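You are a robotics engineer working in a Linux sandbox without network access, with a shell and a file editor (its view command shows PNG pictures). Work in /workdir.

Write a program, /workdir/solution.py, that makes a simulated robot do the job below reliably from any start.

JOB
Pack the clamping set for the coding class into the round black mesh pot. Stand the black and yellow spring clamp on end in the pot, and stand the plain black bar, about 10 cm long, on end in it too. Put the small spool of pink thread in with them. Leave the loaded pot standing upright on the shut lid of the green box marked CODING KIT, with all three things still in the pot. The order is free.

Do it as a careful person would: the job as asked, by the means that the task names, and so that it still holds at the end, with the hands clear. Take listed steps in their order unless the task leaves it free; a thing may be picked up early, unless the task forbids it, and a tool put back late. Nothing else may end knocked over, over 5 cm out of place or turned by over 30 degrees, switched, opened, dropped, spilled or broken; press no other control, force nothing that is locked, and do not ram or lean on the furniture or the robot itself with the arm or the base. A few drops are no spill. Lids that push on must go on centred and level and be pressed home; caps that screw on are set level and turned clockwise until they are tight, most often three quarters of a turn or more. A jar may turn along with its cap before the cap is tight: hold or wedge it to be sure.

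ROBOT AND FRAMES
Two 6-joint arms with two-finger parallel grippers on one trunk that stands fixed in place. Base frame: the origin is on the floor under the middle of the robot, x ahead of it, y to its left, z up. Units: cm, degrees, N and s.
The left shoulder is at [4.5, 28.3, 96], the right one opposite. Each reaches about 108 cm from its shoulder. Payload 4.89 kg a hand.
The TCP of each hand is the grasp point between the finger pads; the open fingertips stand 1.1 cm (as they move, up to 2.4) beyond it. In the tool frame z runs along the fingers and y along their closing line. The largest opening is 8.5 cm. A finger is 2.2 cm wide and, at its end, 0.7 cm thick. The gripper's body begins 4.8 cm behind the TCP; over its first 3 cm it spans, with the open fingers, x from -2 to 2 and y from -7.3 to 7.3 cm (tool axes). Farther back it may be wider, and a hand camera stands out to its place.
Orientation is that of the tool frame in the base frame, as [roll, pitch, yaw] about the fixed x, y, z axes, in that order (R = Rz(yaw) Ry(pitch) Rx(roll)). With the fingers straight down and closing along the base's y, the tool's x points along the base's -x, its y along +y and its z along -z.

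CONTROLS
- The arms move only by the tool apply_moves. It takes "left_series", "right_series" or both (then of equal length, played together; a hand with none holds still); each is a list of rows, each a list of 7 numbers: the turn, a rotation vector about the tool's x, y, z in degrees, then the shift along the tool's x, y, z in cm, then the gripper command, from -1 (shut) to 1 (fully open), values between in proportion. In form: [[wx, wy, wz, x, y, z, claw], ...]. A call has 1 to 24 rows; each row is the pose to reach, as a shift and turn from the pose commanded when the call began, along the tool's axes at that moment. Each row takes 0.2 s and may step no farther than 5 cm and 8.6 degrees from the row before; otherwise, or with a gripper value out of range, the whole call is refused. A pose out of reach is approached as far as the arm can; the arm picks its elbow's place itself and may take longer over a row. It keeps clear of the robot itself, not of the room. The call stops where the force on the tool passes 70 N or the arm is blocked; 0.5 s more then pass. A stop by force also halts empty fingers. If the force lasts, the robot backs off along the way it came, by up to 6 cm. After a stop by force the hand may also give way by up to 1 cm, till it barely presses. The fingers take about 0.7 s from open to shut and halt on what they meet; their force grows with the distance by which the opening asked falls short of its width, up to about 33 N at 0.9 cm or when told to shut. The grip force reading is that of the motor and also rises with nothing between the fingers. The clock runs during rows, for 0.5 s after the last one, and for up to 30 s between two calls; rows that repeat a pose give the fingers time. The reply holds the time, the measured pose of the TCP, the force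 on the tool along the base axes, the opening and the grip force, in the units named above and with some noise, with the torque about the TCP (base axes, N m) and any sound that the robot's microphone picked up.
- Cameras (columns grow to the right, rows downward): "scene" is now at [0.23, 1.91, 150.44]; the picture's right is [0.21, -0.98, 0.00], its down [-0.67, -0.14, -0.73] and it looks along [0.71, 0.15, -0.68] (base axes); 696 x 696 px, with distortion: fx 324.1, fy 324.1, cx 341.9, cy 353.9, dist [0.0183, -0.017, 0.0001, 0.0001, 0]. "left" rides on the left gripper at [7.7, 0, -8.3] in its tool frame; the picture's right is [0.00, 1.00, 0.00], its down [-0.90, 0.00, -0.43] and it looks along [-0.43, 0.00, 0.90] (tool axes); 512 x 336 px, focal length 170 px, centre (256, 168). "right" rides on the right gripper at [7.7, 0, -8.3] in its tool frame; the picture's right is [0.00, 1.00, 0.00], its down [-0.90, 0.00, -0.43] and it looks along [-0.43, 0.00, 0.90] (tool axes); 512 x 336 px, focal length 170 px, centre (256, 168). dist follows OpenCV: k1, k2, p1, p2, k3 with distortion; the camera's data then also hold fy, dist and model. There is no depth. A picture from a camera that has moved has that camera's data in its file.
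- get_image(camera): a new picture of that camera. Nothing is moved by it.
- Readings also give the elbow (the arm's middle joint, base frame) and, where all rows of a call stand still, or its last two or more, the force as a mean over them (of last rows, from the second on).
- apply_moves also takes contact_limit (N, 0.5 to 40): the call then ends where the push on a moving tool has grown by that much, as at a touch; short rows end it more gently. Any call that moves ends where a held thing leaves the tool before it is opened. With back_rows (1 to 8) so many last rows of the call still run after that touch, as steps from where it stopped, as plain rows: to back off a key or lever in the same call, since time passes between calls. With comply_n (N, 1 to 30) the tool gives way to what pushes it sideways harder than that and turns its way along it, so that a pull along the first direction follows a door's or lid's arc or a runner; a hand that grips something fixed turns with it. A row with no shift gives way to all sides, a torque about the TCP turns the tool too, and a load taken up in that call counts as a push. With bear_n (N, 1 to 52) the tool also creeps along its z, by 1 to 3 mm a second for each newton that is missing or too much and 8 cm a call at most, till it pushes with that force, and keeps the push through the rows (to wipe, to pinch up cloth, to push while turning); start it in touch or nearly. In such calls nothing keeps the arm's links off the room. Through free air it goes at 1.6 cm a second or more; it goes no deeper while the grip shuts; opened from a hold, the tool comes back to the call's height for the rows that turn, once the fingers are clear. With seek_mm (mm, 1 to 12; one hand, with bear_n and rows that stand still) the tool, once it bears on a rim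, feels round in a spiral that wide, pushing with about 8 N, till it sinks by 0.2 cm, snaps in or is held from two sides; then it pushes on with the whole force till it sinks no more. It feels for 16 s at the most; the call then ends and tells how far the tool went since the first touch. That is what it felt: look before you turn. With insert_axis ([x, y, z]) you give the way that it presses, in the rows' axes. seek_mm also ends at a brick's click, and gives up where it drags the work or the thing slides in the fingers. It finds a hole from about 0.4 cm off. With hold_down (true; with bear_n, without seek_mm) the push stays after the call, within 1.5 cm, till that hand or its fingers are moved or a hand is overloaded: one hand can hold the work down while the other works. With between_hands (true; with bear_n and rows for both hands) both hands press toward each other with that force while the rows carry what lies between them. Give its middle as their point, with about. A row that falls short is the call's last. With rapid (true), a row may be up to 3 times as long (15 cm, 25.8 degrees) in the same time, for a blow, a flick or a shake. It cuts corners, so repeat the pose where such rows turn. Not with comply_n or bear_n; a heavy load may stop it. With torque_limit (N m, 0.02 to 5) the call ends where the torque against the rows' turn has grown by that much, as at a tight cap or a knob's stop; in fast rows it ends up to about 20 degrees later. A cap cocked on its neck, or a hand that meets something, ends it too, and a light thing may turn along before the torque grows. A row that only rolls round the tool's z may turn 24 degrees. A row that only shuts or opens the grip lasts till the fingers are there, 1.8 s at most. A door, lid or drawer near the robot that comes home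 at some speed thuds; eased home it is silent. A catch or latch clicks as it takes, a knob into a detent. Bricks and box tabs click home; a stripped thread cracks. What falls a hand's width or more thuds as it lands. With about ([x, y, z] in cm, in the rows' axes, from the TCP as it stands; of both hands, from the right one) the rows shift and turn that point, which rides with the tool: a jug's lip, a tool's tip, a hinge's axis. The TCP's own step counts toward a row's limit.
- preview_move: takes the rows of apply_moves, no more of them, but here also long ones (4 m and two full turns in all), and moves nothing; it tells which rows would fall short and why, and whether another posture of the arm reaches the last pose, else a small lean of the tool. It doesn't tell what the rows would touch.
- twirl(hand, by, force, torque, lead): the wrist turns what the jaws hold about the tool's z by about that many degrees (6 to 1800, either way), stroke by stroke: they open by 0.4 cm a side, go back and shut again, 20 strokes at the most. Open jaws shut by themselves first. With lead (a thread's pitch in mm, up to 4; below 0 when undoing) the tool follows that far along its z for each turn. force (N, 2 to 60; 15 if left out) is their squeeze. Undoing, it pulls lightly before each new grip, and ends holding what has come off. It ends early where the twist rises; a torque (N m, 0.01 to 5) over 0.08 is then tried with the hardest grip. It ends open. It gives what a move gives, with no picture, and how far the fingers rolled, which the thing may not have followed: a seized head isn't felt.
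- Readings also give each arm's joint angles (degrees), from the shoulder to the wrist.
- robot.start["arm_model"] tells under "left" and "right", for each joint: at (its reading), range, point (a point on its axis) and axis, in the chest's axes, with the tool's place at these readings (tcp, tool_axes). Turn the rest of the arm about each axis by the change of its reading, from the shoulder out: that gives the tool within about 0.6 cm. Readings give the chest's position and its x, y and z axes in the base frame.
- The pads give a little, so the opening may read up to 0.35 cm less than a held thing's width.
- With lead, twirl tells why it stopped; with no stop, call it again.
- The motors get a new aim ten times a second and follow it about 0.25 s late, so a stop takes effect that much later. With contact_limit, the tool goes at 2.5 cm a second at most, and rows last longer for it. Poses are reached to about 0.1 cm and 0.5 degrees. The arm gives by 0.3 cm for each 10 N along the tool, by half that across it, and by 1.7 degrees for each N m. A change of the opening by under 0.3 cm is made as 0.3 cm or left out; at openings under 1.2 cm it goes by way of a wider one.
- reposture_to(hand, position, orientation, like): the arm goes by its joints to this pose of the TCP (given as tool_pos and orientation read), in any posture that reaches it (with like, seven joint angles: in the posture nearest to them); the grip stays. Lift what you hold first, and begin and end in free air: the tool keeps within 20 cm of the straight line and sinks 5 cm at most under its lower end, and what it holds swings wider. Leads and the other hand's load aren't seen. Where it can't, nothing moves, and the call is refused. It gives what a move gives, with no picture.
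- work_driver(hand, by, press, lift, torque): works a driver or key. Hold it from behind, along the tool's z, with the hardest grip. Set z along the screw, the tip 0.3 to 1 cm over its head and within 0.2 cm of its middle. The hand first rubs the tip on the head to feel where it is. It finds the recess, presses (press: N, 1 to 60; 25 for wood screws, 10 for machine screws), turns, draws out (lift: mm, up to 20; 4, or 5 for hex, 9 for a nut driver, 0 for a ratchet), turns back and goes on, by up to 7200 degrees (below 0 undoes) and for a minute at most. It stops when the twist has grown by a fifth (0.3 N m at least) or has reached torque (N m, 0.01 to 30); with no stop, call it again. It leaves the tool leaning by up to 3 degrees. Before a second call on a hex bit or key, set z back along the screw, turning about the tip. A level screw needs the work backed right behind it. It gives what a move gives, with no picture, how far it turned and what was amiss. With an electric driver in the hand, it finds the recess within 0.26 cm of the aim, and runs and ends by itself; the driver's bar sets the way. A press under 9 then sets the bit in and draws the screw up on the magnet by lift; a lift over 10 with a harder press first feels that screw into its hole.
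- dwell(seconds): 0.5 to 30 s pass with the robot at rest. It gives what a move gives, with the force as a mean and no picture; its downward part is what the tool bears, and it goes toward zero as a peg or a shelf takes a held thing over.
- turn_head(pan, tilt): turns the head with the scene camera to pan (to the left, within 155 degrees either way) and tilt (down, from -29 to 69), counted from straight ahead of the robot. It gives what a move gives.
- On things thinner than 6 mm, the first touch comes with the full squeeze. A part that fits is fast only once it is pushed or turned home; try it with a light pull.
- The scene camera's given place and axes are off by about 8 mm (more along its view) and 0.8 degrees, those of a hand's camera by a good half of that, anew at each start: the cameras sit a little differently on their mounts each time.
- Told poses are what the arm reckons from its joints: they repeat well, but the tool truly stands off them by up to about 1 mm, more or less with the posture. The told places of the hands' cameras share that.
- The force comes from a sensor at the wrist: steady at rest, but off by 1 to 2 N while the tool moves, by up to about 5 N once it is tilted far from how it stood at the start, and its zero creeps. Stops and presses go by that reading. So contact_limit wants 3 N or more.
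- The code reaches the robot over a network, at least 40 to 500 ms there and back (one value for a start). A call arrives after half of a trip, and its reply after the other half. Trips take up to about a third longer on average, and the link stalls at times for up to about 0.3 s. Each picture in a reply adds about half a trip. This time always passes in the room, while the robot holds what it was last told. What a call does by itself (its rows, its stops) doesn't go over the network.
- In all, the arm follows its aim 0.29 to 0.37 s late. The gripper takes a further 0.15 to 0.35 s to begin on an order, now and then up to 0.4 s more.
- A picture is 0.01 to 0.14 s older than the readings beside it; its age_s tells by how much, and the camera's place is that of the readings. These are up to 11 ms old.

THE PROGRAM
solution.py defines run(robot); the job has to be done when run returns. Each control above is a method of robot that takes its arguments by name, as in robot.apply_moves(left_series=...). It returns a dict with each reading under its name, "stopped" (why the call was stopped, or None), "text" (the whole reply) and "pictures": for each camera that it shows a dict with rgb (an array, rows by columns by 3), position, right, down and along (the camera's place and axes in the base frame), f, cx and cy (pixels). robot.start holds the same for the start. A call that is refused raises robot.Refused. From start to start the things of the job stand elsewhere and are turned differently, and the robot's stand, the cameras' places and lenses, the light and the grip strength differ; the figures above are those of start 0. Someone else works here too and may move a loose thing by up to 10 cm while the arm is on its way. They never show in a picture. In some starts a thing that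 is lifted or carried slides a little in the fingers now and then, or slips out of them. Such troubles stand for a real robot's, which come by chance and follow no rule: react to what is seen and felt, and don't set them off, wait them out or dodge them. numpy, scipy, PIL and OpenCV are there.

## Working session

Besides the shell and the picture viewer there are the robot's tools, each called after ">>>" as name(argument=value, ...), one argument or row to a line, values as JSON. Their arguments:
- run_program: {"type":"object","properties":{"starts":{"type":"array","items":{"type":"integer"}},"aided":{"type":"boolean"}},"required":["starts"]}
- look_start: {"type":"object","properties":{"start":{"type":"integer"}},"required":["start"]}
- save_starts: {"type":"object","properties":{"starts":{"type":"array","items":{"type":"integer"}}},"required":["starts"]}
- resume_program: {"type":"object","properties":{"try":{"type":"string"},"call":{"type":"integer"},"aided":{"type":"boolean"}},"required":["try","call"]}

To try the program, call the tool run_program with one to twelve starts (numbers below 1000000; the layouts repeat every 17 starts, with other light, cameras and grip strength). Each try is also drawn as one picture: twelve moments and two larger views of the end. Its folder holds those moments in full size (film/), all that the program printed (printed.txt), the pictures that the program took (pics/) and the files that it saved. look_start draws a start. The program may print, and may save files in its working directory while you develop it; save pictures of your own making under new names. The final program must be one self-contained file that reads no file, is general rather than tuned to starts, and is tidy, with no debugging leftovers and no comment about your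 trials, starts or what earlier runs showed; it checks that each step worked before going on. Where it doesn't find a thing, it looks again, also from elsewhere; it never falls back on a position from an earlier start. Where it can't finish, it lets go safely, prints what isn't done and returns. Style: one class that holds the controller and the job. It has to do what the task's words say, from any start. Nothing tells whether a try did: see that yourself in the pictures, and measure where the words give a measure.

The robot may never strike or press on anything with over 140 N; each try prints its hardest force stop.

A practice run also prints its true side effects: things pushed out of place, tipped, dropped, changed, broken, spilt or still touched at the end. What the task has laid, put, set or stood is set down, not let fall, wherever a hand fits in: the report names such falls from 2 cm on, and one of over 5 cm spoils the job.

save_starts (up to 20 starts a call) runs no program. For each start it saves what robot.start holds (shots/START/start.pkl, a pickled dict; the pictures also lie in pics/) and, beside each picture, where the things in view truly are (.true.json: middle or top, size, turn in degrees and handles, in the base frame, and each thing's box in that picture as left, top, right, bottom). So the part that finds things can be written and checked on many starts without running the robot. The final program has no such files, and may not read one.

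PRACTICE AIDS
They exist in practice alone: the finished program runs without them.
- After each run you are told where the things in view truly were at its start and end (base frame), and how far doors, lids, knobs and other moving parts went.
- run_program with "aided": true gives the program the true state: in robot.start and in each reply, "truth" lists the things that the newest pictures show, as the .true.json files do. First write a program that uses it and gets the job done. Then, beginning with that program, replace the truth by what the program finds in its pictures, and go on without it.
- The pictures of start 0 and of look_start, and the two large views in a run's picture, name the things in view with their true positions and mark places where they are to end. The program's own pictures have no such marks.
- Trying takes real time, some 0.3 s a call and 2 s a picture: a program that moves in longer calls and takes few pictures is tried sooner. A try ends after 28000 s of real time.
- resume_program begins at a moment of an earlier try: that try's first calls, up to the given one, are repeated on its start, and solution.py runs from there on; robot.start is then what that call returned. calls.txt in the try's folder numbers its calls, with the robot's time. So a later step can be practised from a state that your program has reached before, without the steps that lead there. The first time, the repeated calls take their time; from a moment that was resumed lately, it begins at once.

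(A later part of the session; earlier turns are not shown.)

View /workdir/v/m0.png

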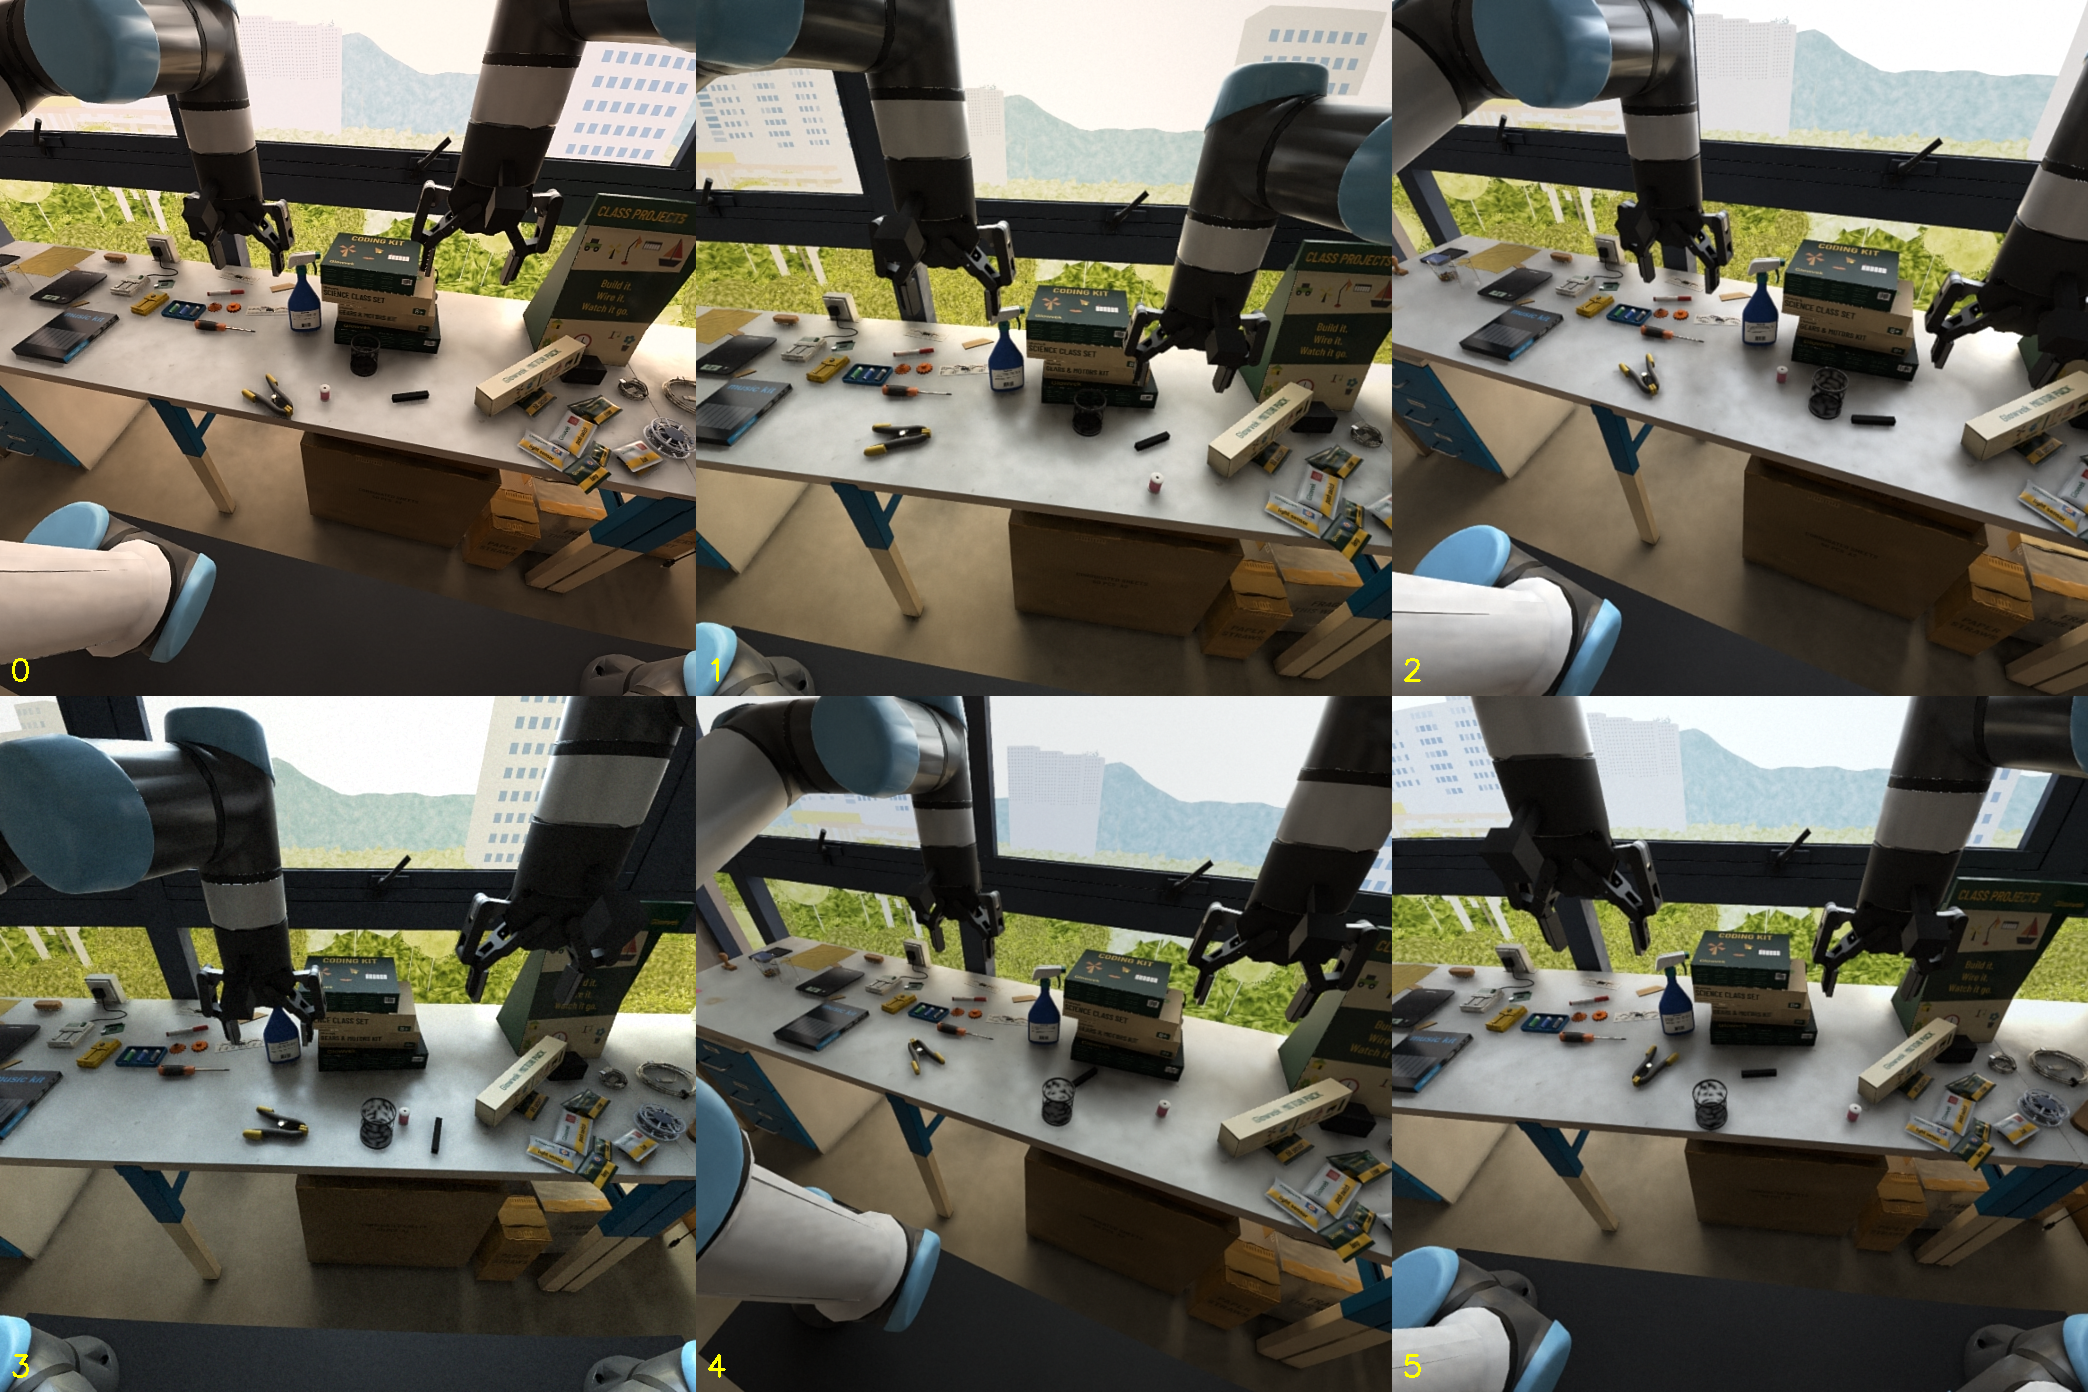

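View /workdir/v/m1.png

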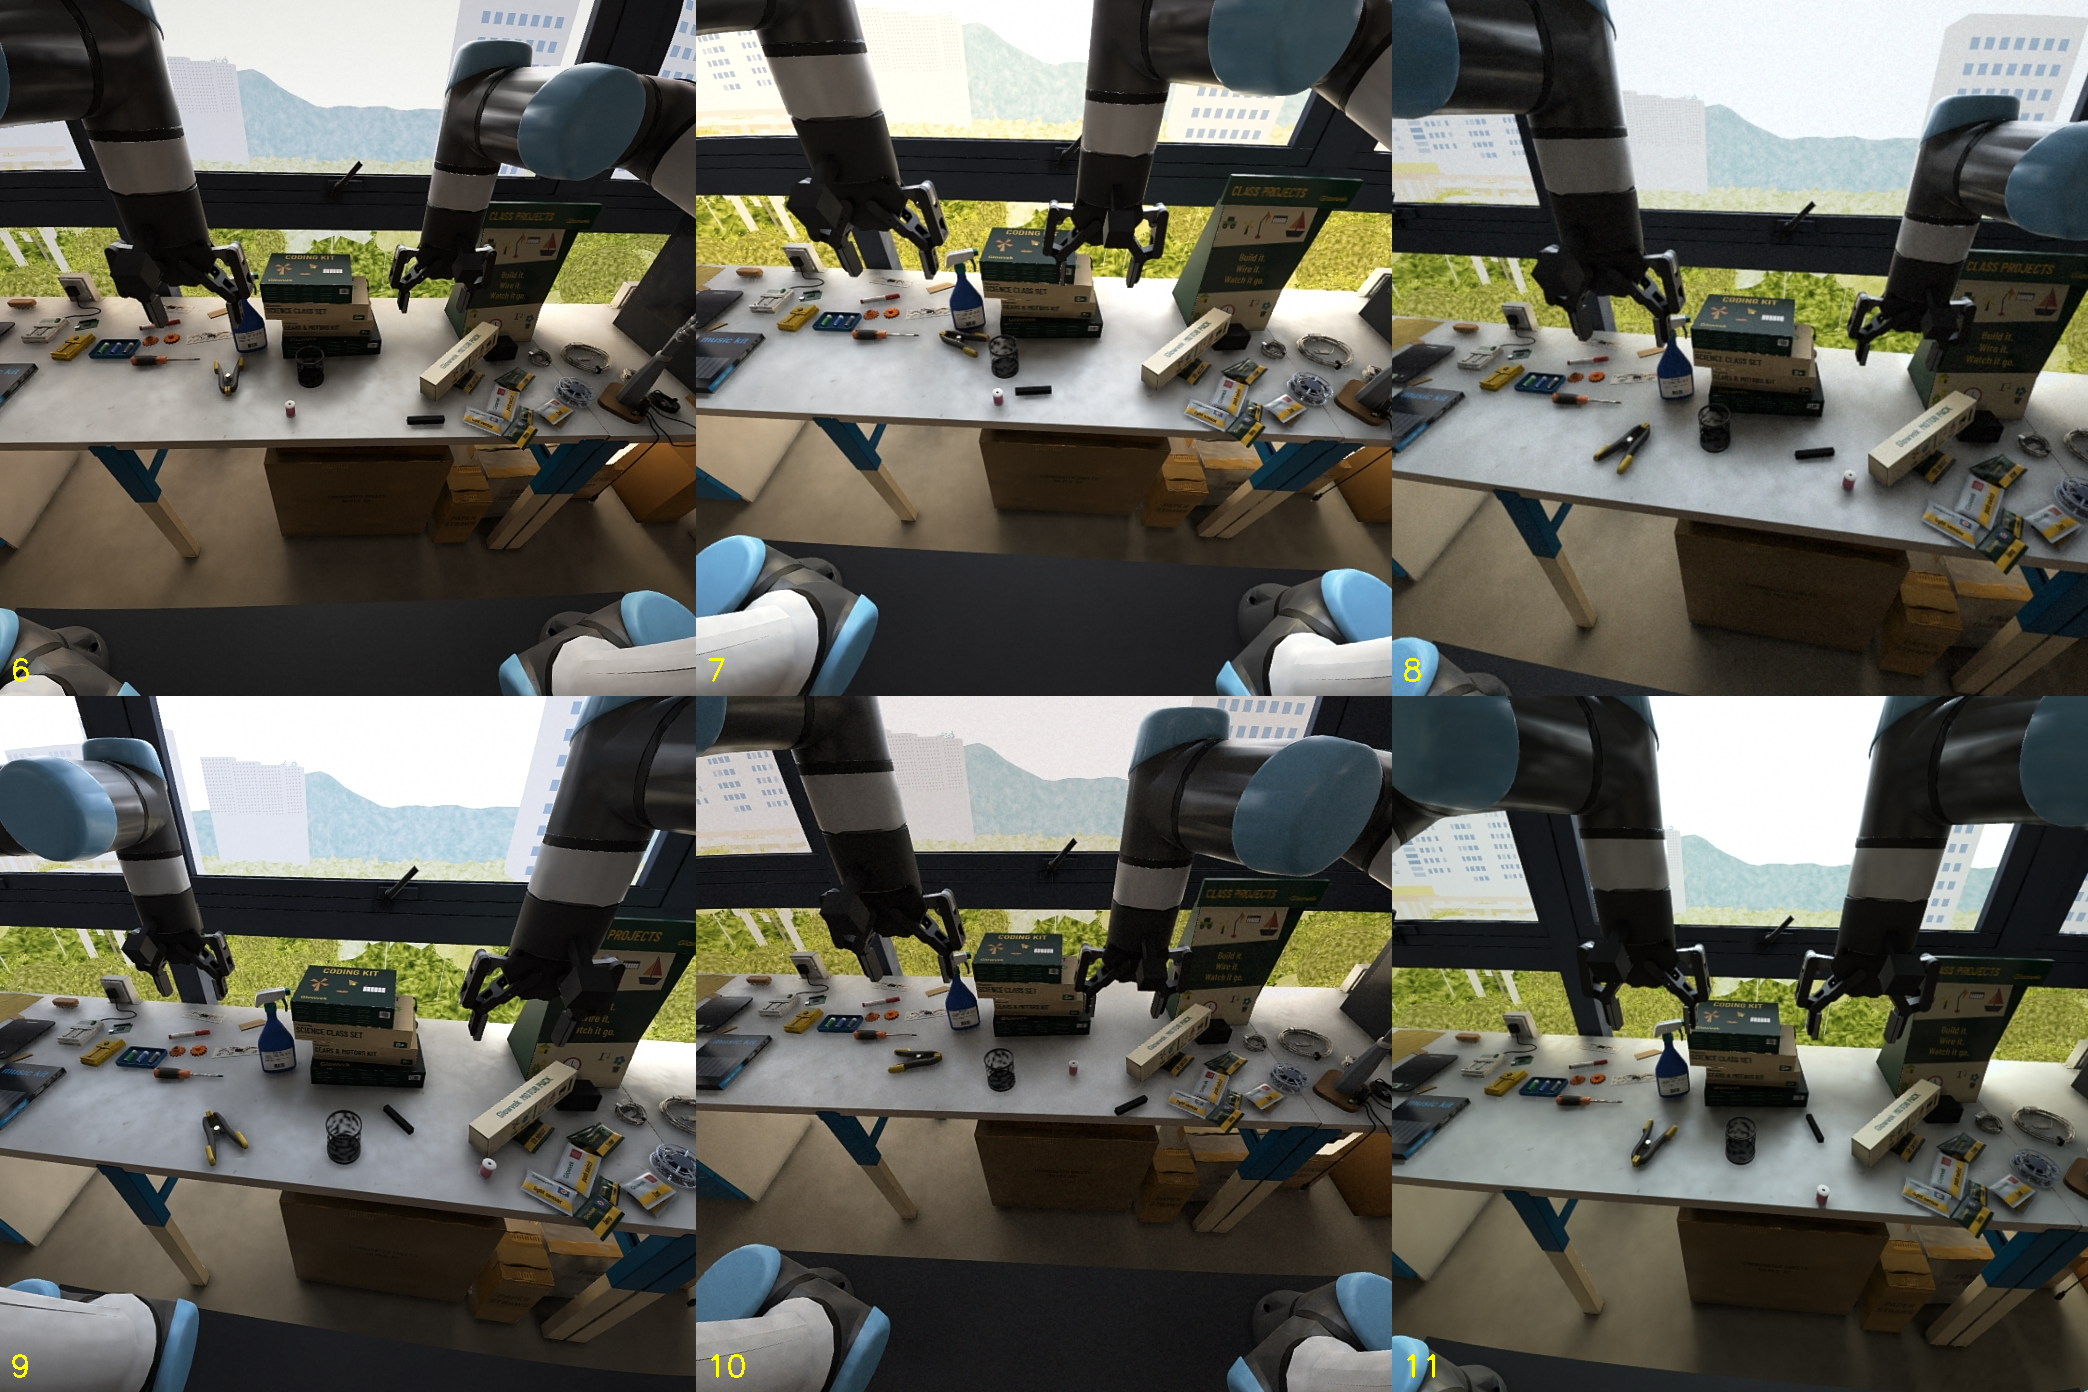

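```bash
cd /workdir; cat > solution.py <<'EOF'
import numpy as np, pickle
from scipy.spatial.transform import Rotation as Rot

def down(yaw=0, tilt=0):
    # tool pointing down, leaning forward by tilt along heading yaw
    return (Rot.from_euler('z', yaw, degrees=True) * Rot.from_euler('y', -tilt, degrees=True)).as_matrix() @ np.diag([-1., 1, -1])

class Job:
    def __init__(s, robot):
        s.r = robot; s.st = robot.start; s.grip = {'left': 1, 'right': 1}; s.log = []
    def pose(s, h):
        return np.array(s.st[h + '_tool_pos']), Rot.from_euler('xyz', s.st[h + '_orientation'], degrees=True).as_matrix()
    def move(s, h, p, R, grip=None, **kw):
        if grip is not None: s.grip[h] = grip
        for _ in range(4):
            p0, R0 = s.pose(h)
            w = Rot.from_matrix(R0.T @ R).as_rotvec(degrees=True); d = R0.T @ (np.array(p) - p0)
            n = max(1, int(np.ceil(max(np.linalg.norm(w) / 8, np.linalg.norm(d) / 4))))
            rows = [[*(w * k / n), *(d * k / n), s.grip[h]] for k in range(1, min(n, 24) + 1)]
            s.st = s.r.apply_moves(**{h + '_series': [[float(x) for x in r] for r in rows]}, **kw)
            if n <= 24 or s.st['stopped']: break
        print(h, np.round(p, 1), s.st[h + '_tool_pos'], s.st[h + '_joint angles'], s.st['stopped'], list(s.st.get('pictures', {})))
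    def look(s, c, tag):
        r = s.r.get_image(camera=c)
        s.log.append((tag, c, r))
        return r

def run(robot):
    j = Job(robot)
    T = {t['name']: t for t in robot.start['truth']} if isinstance(robot.start['truth'], list) else robot.start['truth']
    print(T)
    for name, h in (('spring clamp', 'left'), ('pen pot', 'left'), ('thread spool', 'left'), ('black spacer bar', 'right')):
        c = np.array(T[name]['centre']); top = T[name]['foot_top_z'][1]
        if h == 'right':
            j.move('left', [40, 35, 120], down())
        j.move(h, [c[0] - 2, c[1], 105], down())
        j.move(h, [c[0], c[1], top + 4], down())
        r = j.look(h, name)
        if name == 'pen pot':
            print(r['text']); print(j.st['text'])
            j.move(h, [c[0] - 8, c[1], 100], down(0, 30))
            j.move(h, [c[0] - 8, c[1], 92], down(0, 50)); j.look(h, name)
            j.move(h, [c[0] - 8, c[1], 104], down(0, 20))
            j.move(h, [c[0] + 4, c[1], 100], down(0, -20)); j.look(h, name)
        j.move(h, [c[0] - 2, c[1], 105], down())
    # view the left hand with the right camera at several openings
    j.move('right', [45, -20, 120], down())
    pickle.dump(j.log, open('log.pkl', 'wb'))
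EOF
```

```text
(no output)
```

>>> run_program(
  starts=[0],
  aided=true,
)

```text
start 0: the program ran to its end; ended at 40 s after 24 calls; force stops 0; side effects: none; picture: runs/002_start0/film.png
truly, at the start (base frame, cm): thread spool middle [53.9, 17.3, 83.6], turned -173.0 degrees; pen pot middle [68.0, 9.0, 86.4], turned 110.0 degrees; spring clamp middle [51.9, 29.7, 82.7], turned -121.0 degrees; black spacer bar middle [58.9, -5.3, 82.4], turned -159.0 degrees; kit box middle [92.0, 11.3, 103.4], turned -91.0 degrees
truly, at the end (base frame, cm): thread spool middle [53.9, 17.3, 83.6], turned -173.0 degrees; pen pot middle [68.0, 9.0, 86.4], turned 110.0 degrees; spring clamp middle [51.9, 29.7, 82.7], turned -121.0 degrees; black spacer bar middle [65.5, -5.7, 82.4], turned -166.0 degrees; kit box middle [92.0, 11.3, 103.4], turned -91.0 degrees; light sensor pouch middle [49.9, -37.0, 82.2], turned -119.0 degrees; motor pack box middle [68.6, -35.4, 88.0], turned -51.0 degrees
truly, parts that move: spray bottle trigger turns from 0 (shut) to 20 (open) degrees: -0 at the start, -0 to -0 on the way, -0 at the end; first circuits lid turns from 0 (shut) to 130 (open) degrees: -0 at the start, -0 to -0 on the way, -0 at the end; science class set lid turns from 0 (shut) to 130 (open) degrees: -0 at the start, -0 to -0 on the way, -0 at the end; coding kit lid turns from 0 (shut) to 130 (open) degrees: -0 at the start, -0 to -0 on the way, -0 at the end; motors kit lid turns from 0 (shut) to 130 (open) degrees: -0 at the start, -0 to -0 on the way, -0 at the end
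105. ] [49.8, 29.67, 105.01] [-1.4, -6.2, 0.0, 109.5, 103.2, 89.9, -1.5] None []
left [51.9 29.7 88.1] [52.0, 29.73, 88.11] [-1.4, 8.4, 0.0, 122.7, 131.0, 90.0, -1.5] None []
left [ 49.9  29.7 105. ] [49.86, 29.73, 104.96] [-1.5, -6.3, 0.0, 109.7, 103.5, 90.0, -1.5] None []
left [ 66.   9. 105.] [65.98, 9.02, 105.0] [17.5, 25.6, 0.0, 71.9, 97.3, 90.1, 17.5] None []
left [68.   9.  95.3] [68.12, 8.94, 95.31] [17.0, 31.2, 0.0, 77.9, 109.1, 90.0, 17.0] None []
taken
time: 10.7
left_tool_pos: [68.12, 8.94, 95.31]
left_orientation: [180.0, 0.0, 180.0]
left_contact_force: [-0.4, -0.4, 0.7]
left_wrist_torque: [0.04, -0.05, 0.0]
left_opening: 8.51
left_grasp_force: 0.0
left_joint angles: [17.0, 31.2, 0.0, 77.9, 109.1, 90.0, 17.0]
left_elbow: [26.9, 34.91, 132.31]
right_tool_pos: [38.3, -5.93, 131.27]
right_orientation: [180.0, -0.1, -180.0]
right_contact_force: [0.1, 0.2, 0.2]
right_wrist_torque: [-0.01, 0.01, 0.0]
right_opening: 8.51
right_grasp_force: 0.0
right_joint angles: [32.0, 1.6, 0.0, 62.7, 64.2, 90.0, 32.1]
right_elbow: [6.7, -40.8, 138.51]
left joints allow a turn about the tool's z of: [190.0, -150.0]
chest position: [-0.01, 0.01, 96.0]
chest axes: [[1.0, 0.0, 0.0], [0.0, 1.0, 0.0], [0.0, 0.0, 1.0]]
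head pan, tilt: [12.2, 43.2]
left [ 60.   9. 100.] [59.89, 9.05, 99.96] [23.8, 13.2, 0.0, 109.6, 150.7, 101.8, 20.7] None []
left [60.  9. 92.] [59.99, 8.98, 92.0] [26.9, 27.1, 0.0, 121.6, 195.2, 110.2, 18.5] None []
left [ 60.   9. 104.] [60.02, 8.94, 104.0] [22.2, 11.9, 0.0, 99.1, 129.6, 97.6, 20.9] None []
left [ 72.   9. 100.] [71.94, 9.01, 100.13] [14.4, 47.5, 0.0, 40.4, 68.8, 84.9, 13.5] None []
left [ 66.   9. 105.] [66.08, 8.93, 104.92] [17.6, 25.9, 0.0, 71.5, 97.1, 90.3, 17.6] None []
left [ 51.9  17.3 105. ] [51.92, 17.33, 104.93] [13.2, 3.0, 0.0, 100.7, 103.8, 89.8, 13.2] None []
left [53.9 17.3 89.8] [53.88, 17.32, 89.84] [12.8, 14.4, 0.0, 111.6, 125.8, 89.9, 12.8] None []
left [ 51.9  17.3 105. ] [51.81, 17.32, 105.02] [13.4, 2.7, 0.0, 101.0, 104.2, 90.1, 13.5] None []
left [ 40  35 120] [40.01, 34.88, 120.06] [-10.9, -22.4, 0.0, 99.2, 77.0, 89.9, -11.0] None []
right [ 56.9  -5.3 105. ] [56.91, -5.33, 105.06] [23.4, 17.6, 0.0, 83.0, 100.4, 89.9, 23.4] None []
right [58.9 -5.3 87.3] [58.95, -5.33, 87.29] [22.7, 28.7, 0.0, 95.1, 123.8, 90.1, 22.7] None []
right [ 56.9  -5.3 105. ] [56.81, -5.26, 104.94] [23.6, 17.4, 0.0, 83.6, 101.1, 90.1, 23.6] None []
right [ 45 -20 120] [45.04, -20.0, 119.98] [11.9, -8.3, 0.0, 89.3, 81.3, 89.9, 11.9] None []
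```

```bash
cd /workdir; ls -R runs/002_start0 | head -60; head -c 1500 runs/002_start0/printed.txt; cat runs/002_start0/calls.txt | cut -c1-200 | head -8; python3 -c "
import cv2, numpy as np, glob
fs=sorted(glob.glob('runs/002_start0/pics/*.png')); print(fs)
ims=[cv2.resize(cv2.imread(f),None,fx=1.8,fy=1.8,interpolation=cv2.INTER_CUBIC) for f in fs if '000_' not in f]
cv2.imwrite('v/a.png',np.vstack([np.hstack(ims[i:i+2]) for i in (0,2,4)]))
"
```

```text
runs/002_start0:
calls.txt
film
film.png
log.pkl
pics
printed.txt
solution.py

runs/002_start0/film:
00_0s.png
01_7s.png
02_7s.png
03_13s.png
04_19s.png
05_19s.png
06_25s.png
07_25s.png
08_33s.png
09_40s.png
10_40s.png
11_40s.png

runs/002_start0/pics:
000_left.json
000_left.png
000_right.json
000_right.png
000_scene.json
000_scene.png
003_left.json
003_left.png
008_left.json
008_left.png
012_left.json
012_left.png
016_left.json
016_left.png
021_left.json
021_left.png
027_right.json
027_right.png
{'thread spool': {'name': 'thread spool', 'centre': [53.9, 17.3, 83.6], 'size': [2.8, 2.8, 4.3], 'yaw': -173.0, 'tilt': 0, 'foot_top_z': [81.5, 85.8]}, 'pen pot': {'name': 'pen pot', 'centre': [68.0, 9.0, 86.4], 'size': [8.0, 8.0, 9.8], 'yaw': 110.0, 'tilt': 0, 'foot_top_z': [81.5, 91.3]}, 'spring clamp': {'name': 'spring clamp', 'centre': [51.9, 29.7, 82.7], 'size': [15.2, 4.3, 2.3], 'yaw': -121.0, 'tilt': 2, 'foot_top_z': [81.4, 84.1], 'handles': [[51.9, 33.9, 82.6]]}, 'black spacer bar': {'name': 'black spacer bar', 'centre': [58.9, -5.3, 82.4], 'size': [1.6, 10.0, 1.8], 'yaw': -159.0, 'tilt': 0, 'foot_top_z': [81.5, 83.3]}, 'kit box': {'name': 'kit box', 'centre': [92.0, 11.3, 103.4], 'size': [27.2, 22.6, 6.1], 'yaw': -91.0, 'tilt': 0, 'foot_top_z': [100.4, 106.5]}}
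left [ 49.9  29.7 105. ] [49.8, 29.67, 105.01] [-1.4, -6.2, 0.0, 109.5, 103.2, 89.9, -1.5] None []
left [51.9 29.7 88.1] [52.0, 29.73, 88.11] [-1.4, 8.4, 0.0, 122.7, 131.0, 90.0, -1.5] None []
left [ 49.9  29.7 105. ] [49.86, 29.73, 104.96] [-1.5, -6.3, 0.0, 109.7, 103.5, 90.0, -1.5] None []
left [ 66.   9. 105.] [65.98, 9.02, 105.0] [17.5, 25.6, 0.0, 71.9, 97.3, 90.1, 17.5] None []
left [68.   9.  95.3] [68.12, 8.94, 95.31] [17.0, 31.2, 0.0, 77.9, 109.1, 90.0, 17.0] None []
taken
time: 10.7
left_tool_pos: [68.12, 8.94, 95.31]
left_orientation: [180.0, 0.0, 180.0]
left_contact_force: [-0.4, -0.4, 0.7]
left_wrist_torque: [0.04, -0.05, 0.0]
left_opening: 8.51
left_grasp_force: 0.0
left_joint angles: [17.0, 31.2,1 2.3 s apply_moves
2 4.2 s apply_moves
3 4.6 s get_image
4 6.8 s apply_moves
5 9.2 s apply_moves
6 10.7 s apply_moves
7 11.1 s get_image
8 13.1 s apply_moves
['runs/002_start0/pics/000_left.png', 'runs/002_start0/pics/000_right.png', 'runs/002_start0/pics/000_scene.png', 'runs/002_start0/pics/003_left.png', 'runs/002_start0/pics/008_left.png', 'runs/002_start0/pics/012_left.png', 'runs/002_start0/pics/016_left.png', 'runs/002_start0/pics/021_left.png', 'runs/002_start0/pics/027_right.png']
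```

View /workdir/v/a.png

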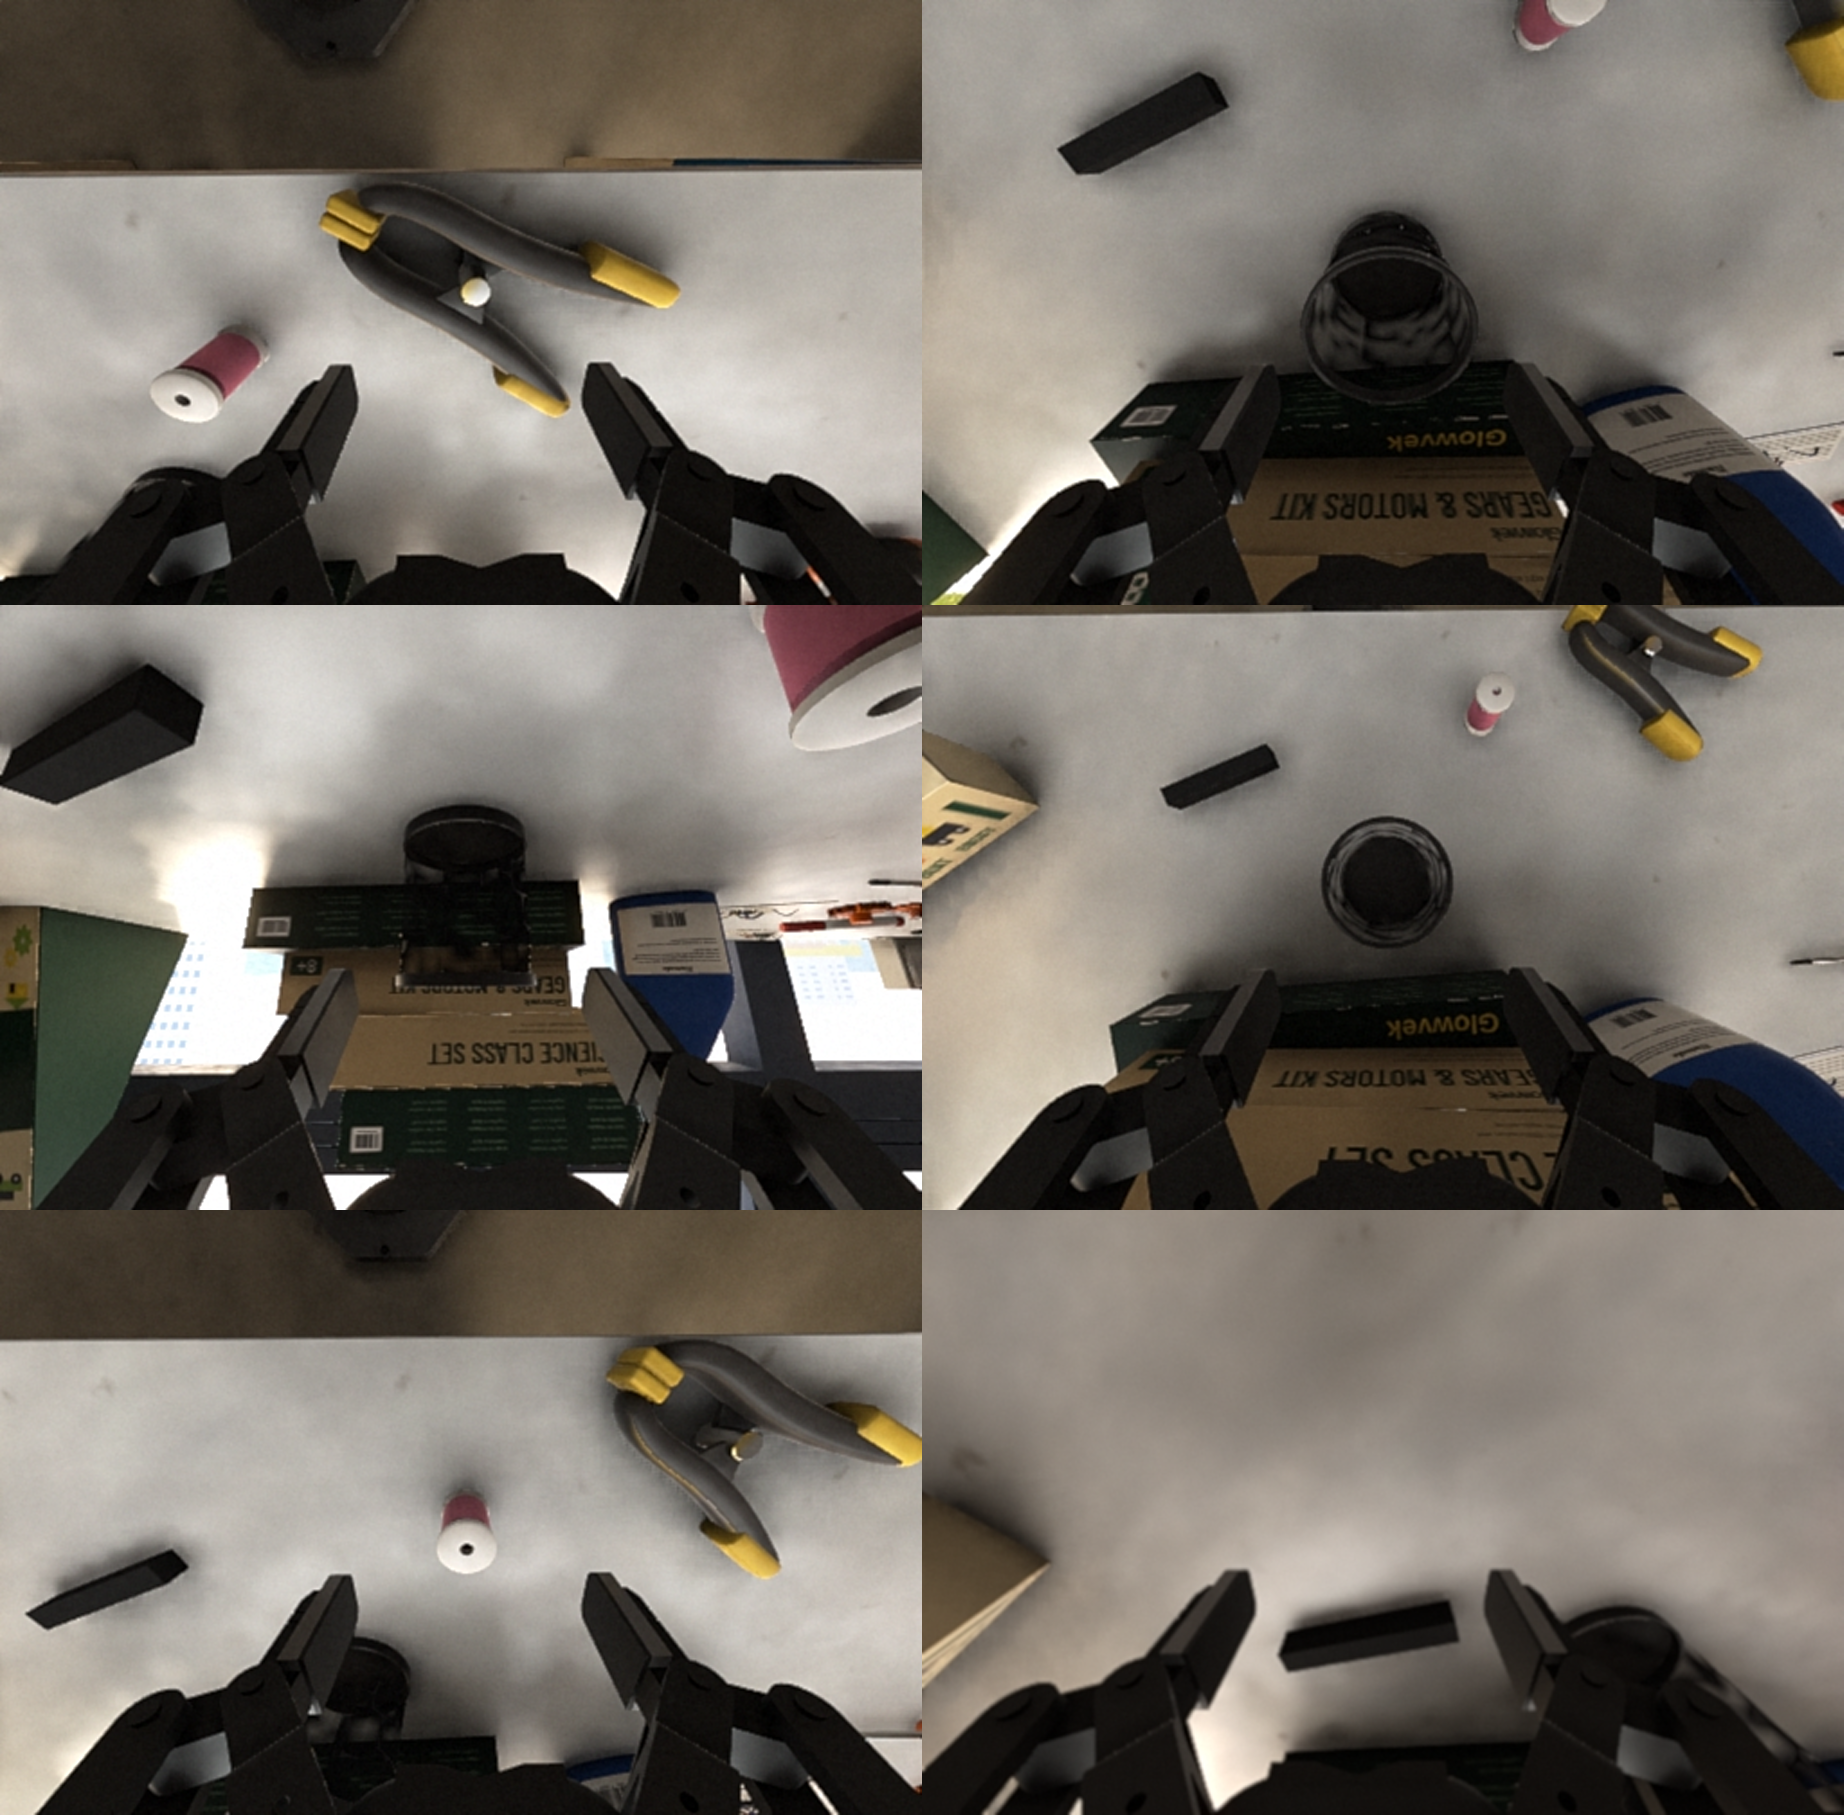

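View /workdir/runs/002_start0/film.png

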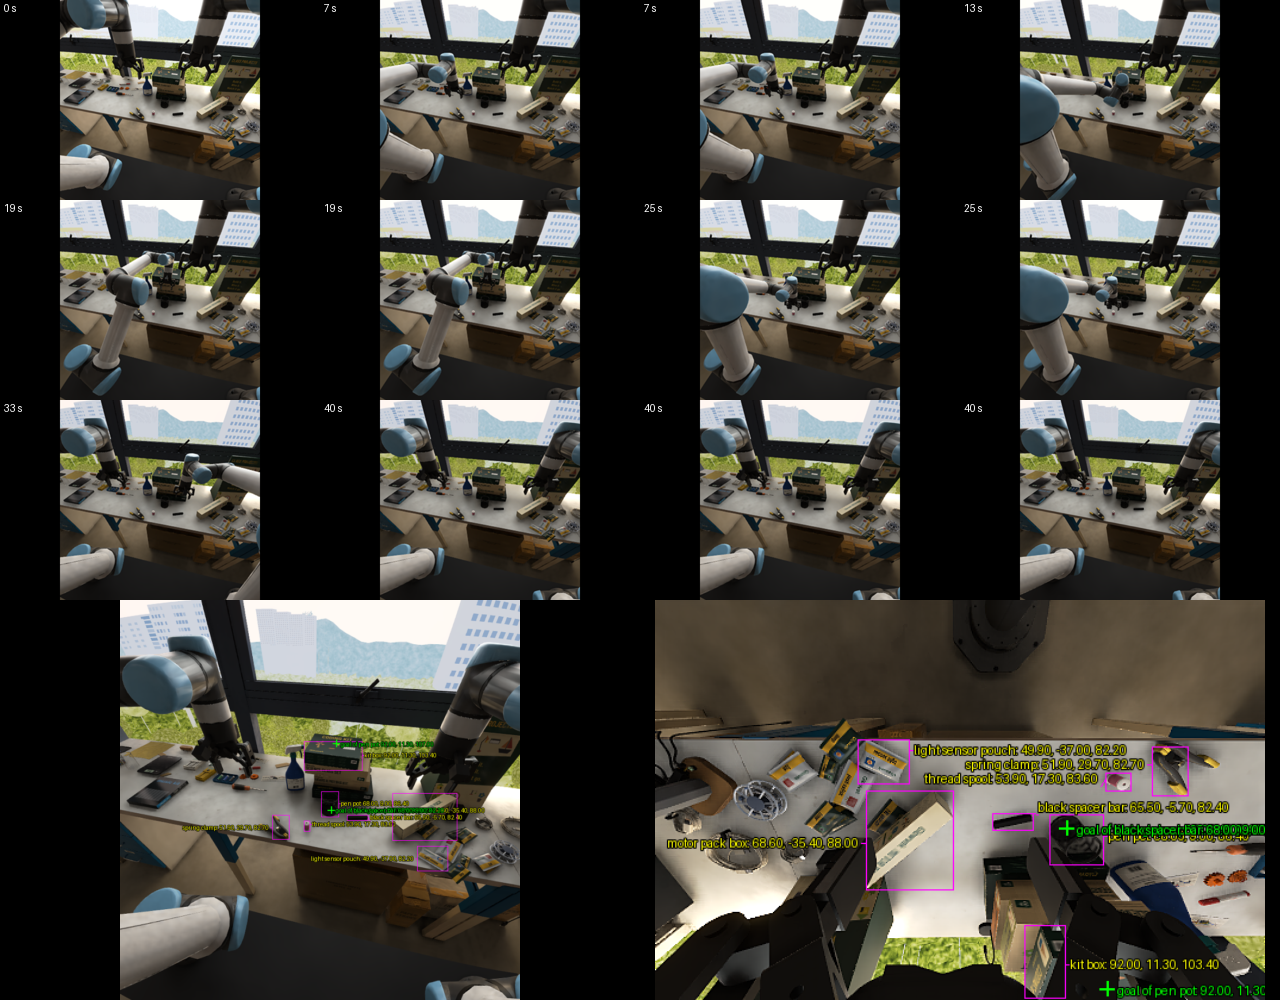

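```bash
cd /workdir; cat > tools.py <<'EOF'
import numpy as np, cv2, json, pickle
from scipy.spatial.transform import Rotation as Rot
def load(path):
    d=json.load(open(path.replace('.png','.json'))); d={k:(np.array(v) if isinstance(v,list) else v) for k,v in d.items()}
    d['rgb']=cv2.imread(path)[:,:,::-1].copy(); return d
def proj(c,P):
    D=np.asarray(P,float)-c['position']; z=D@c['along']; x=D@c['right']/z; y=D@c['down']/z
    if 'dist' in c:
        k1,k2,p1,p2,k3=c['dist']; r=x*x+y*y; s=1+k1*r+k2*r*r+k3*r**3
        x,y=x*s+2*p1*x*y+p2*(r+2*x*x),y*s+p1*(r+2*y*y)+2*p2*x*y
    return np.stack([c['cx']+c['f']*x,c['cy']+c.get('fy',c['f'])*y],-1)
def ortho(c,centre,z,half=10,res=0.025,yaw=0):
    g=np.arange(-half,half,res); u,v=np.meshgrid(g,-g); a=np.radians(yaw)
    P=np.stack([centre[0]+u*np.cos(a)-v*np.sin(a),centre[1]+u*np.sin(a)+v*np.cos(a),np.full_like(u,z)],-1)
    m=proj(c,P).astype(np.float32)
    im=cv2.remap(c['rgb'][:,:,::-1].copy(),m[...,0],m[...,1],cv2.INTER_CUBIC)
    return im
def grid(im,res=0.025):
    o=im.copy(); n=int(round(1/res))
    for k in range(0,im.shape[0],n):
        col=(0,0,255) if k==im.shape[0]//2 else (255,200,0)
        cv2.line(o,(k,0),(k,9999),col,1); cv2.line(o,(0,k),(9999,k),col,1)
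    return cv2.addWeighted(im,0.7,o,0.3,0)
def sheet(ims,cols,path,scale=1):
    h=max(i.shape[0] for i in ims); w=max(i.shape[1] for i in ims)
    ims=[cv2.copyMakeBorder(i,0,h-i.shape[0],0,w-i.shape[1],0) for i in ims]
    while len(ims)%cols: ims.append(np.zeros_like(ims[0]))
    s=np.vstack([np.hstack(ims[i:i+cols]) for i in range(0,len(ims),cols)])
    if scale!=1: s=cv2.resize(s,None,fx=scale,fy=scale,interpolation=cv2.INTER_AREA if scale<1 else cv2.INTER_CUBIC)
    cv2.imwrite(path,s)
EOF
python3 -c "
from tools import *
c=load('runs/002_start0/pics/003_left.png'); d=load('runs/002_start0/pics/016_left.png')
g=lambda im:(255*(im/255.)**0.6).astype(np.uint8)
sheet([grid(g(ortho(c,[51.9,29.7],82.7,yaw=59))),grid(g(ortho(d,[68,9],91.2,half=5,res=.0125)),.0125)],2,'v/a.png')
for i in range(17):
    s=pickle.load(open(f'shots/{i}/start.pkl','rb')); out=[]
    for h in ('left','right'):
        R=Rot.from_euler('xyz',s[h+'_orientation'],degrees=True).as_matrix(); p=s['pictures'][h]
        out+=[np.round(R.T@(p['position']-s[h+'_tool_pos']),2),np.round(R.T@p['along'],3),p['f'],p['cx'],p['cy'],'dist' in p, s[h+'_joint angles'][5]]
    print(i,*out,s['pictures']['scene']['f'])
"
```

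```text
0 [ 7.77  0.06 -8.32] [-0.43  -0.001  0.903] 169.7 256.0 168.0 False 90.0 [ 7.66  0.   -8.38] [-0.43  -0.001  0.903] 169.7 256.0 168.0 False 90.0 324.1
1 [ 7.62 -0.07 -8.35] [-0.431 -0.     0.902] 169.7 256.0 168.0 False 90.0 [ 7.69 -0.02 -8.36] [-0.432  0.     0.902] 169.7 256.0 168.0 False 90.0 349.1
2 [ 7.72  0.1  -8.31] [-0.431 -0.001  0.902] 169.7 256.0 168.0 False 90.0 [ 7.66  0.03 -8.38] [-0.431  0.     0.902] 169.7 256.0 168.0 False 89.8 368.0
3 [ 7.75 -0.09 -8.36] [-0.432 -0.002  0.902] 169.7 256.0 168.0 False 90.1 [ 7.71  0.02 -8.35] [-0.431 -0.002  0.902] 169.7 256.0 168.0 False 89.9 334.5
4 [ 7.63 -0.07 -8.33] [-0.429  0.     0.903] 169.7 256.0 168.0 False 90.1 [ 7.71 -0.02 -8.35] [-0.429  0.     0.903] 169.7 256.0 168.0 False 90.0 323.8
5 [ 7.71 -0.07 -8.32] [-0.429 -0.     0.903] 169.7 256.0 168.0 False 90.0 [ 7.71  0.02 -8.33] [-0.43  -0.001  0.903] 169.7 256.0 168.0 False 89.8 324.5
6 [ 7.61  0.07 -8.37] [-0.43   0.002  0.903] 169.7 256.0 168.0 False 90.0 [ 7.69 -0.04 -8.37] [-0.431  0.001  0.902] 169.7 256.0 168.0 False 90.1 317.0
7 [ 7.8   0.05 -8.38] [-0.432  0.001  0.902] 169.7 256.0 168.0 False 90.0 [ 7.71 -0.01 -8.37] [-0.432  0.001  0.902] 169.7 256.0 168.0 False 89.9 316.9
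8 [ 7.57 -0.02 -8.34] [-0.431  0.001  0.902] 169.7 256.0 168.0 False 90.0 [ 7.67 -0.04 -8.35] [-0.43   0.002  0.903] 169.7 256.0 168.0 False 90.0 353.5
9 [ 7.79  0.04 -8.37] [-0.43   0.     0.903] 169.7 256.0 168.0 False 90.0 [ 7.7   0.06 -8.38] [-0.43  -0.001  0.903] 169.7 256.0 168.0 False 89.9 336.1
10 [ 7.77 -0.01 -8.34] [-0.43   0.001  0.903] 169.7 256.0 168.0 False 90.0 [ 7.68  0.02 -8.37] [-0.43   0.001  0.903] 169.7 256.0 168.0 False 90.0 316.5
11 [ 7.65 -0.12 -8.32] [-0.431  0.001  0.902] 169.7 256.0 168.0 False 90.0 [ 7.73  0.01 -8.36] [-0.431  0.001  0.902] 169.7 256.0 168.0 False 89.8 313.7
12 [ 7.6  -0.03 -8.33] [-0.432 -0.001  0.902] 169.7 256.0 168.0 False 90.0 [ 7.71 -0.03 -8.36] [-0.432 -0.001  0.902] 169.7 256.0 168.0 False 89.9 345.9
13 [ 7.71  0.12 -8.36] [-0.43   0.001  0.903] 169.7 256.0 168.0 False 90.0 [ 7.65  0.02 -8.36] [-0.43  -0.     0.903] 169.7 256.0 168.0 False 90.0 373.0
14 [ 7.58 -0.02 -8.38] [-0.428 -0.002  0.904] 169.7 256.0 168.0 False 90.0 [ 7.72 -0.03 -8.36] [-0.429 -0.001  0.903] 169.7 256.0 168.0 False 90.0 334.9
15 [ 7.64  0.09 -8.3 ] [-0.431  0.001  0.902] 169.7 256.0 168.0 False 90.0 [ 7.69 -0.02 -8.36] [-0.432  0.001  0.902] 169.7 256.0 168.0 False 90.1 322.2
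16 [ 7.62 -0.02 -8.34] [-0.43  -0.001  0.903] 169.7 256.0 168.0 False 90.0 [ 7.7  -0.02 -8.35] [-0.43  -0.001  0.903] 169.7 256.0 168.0 False 89.8 347.9
```

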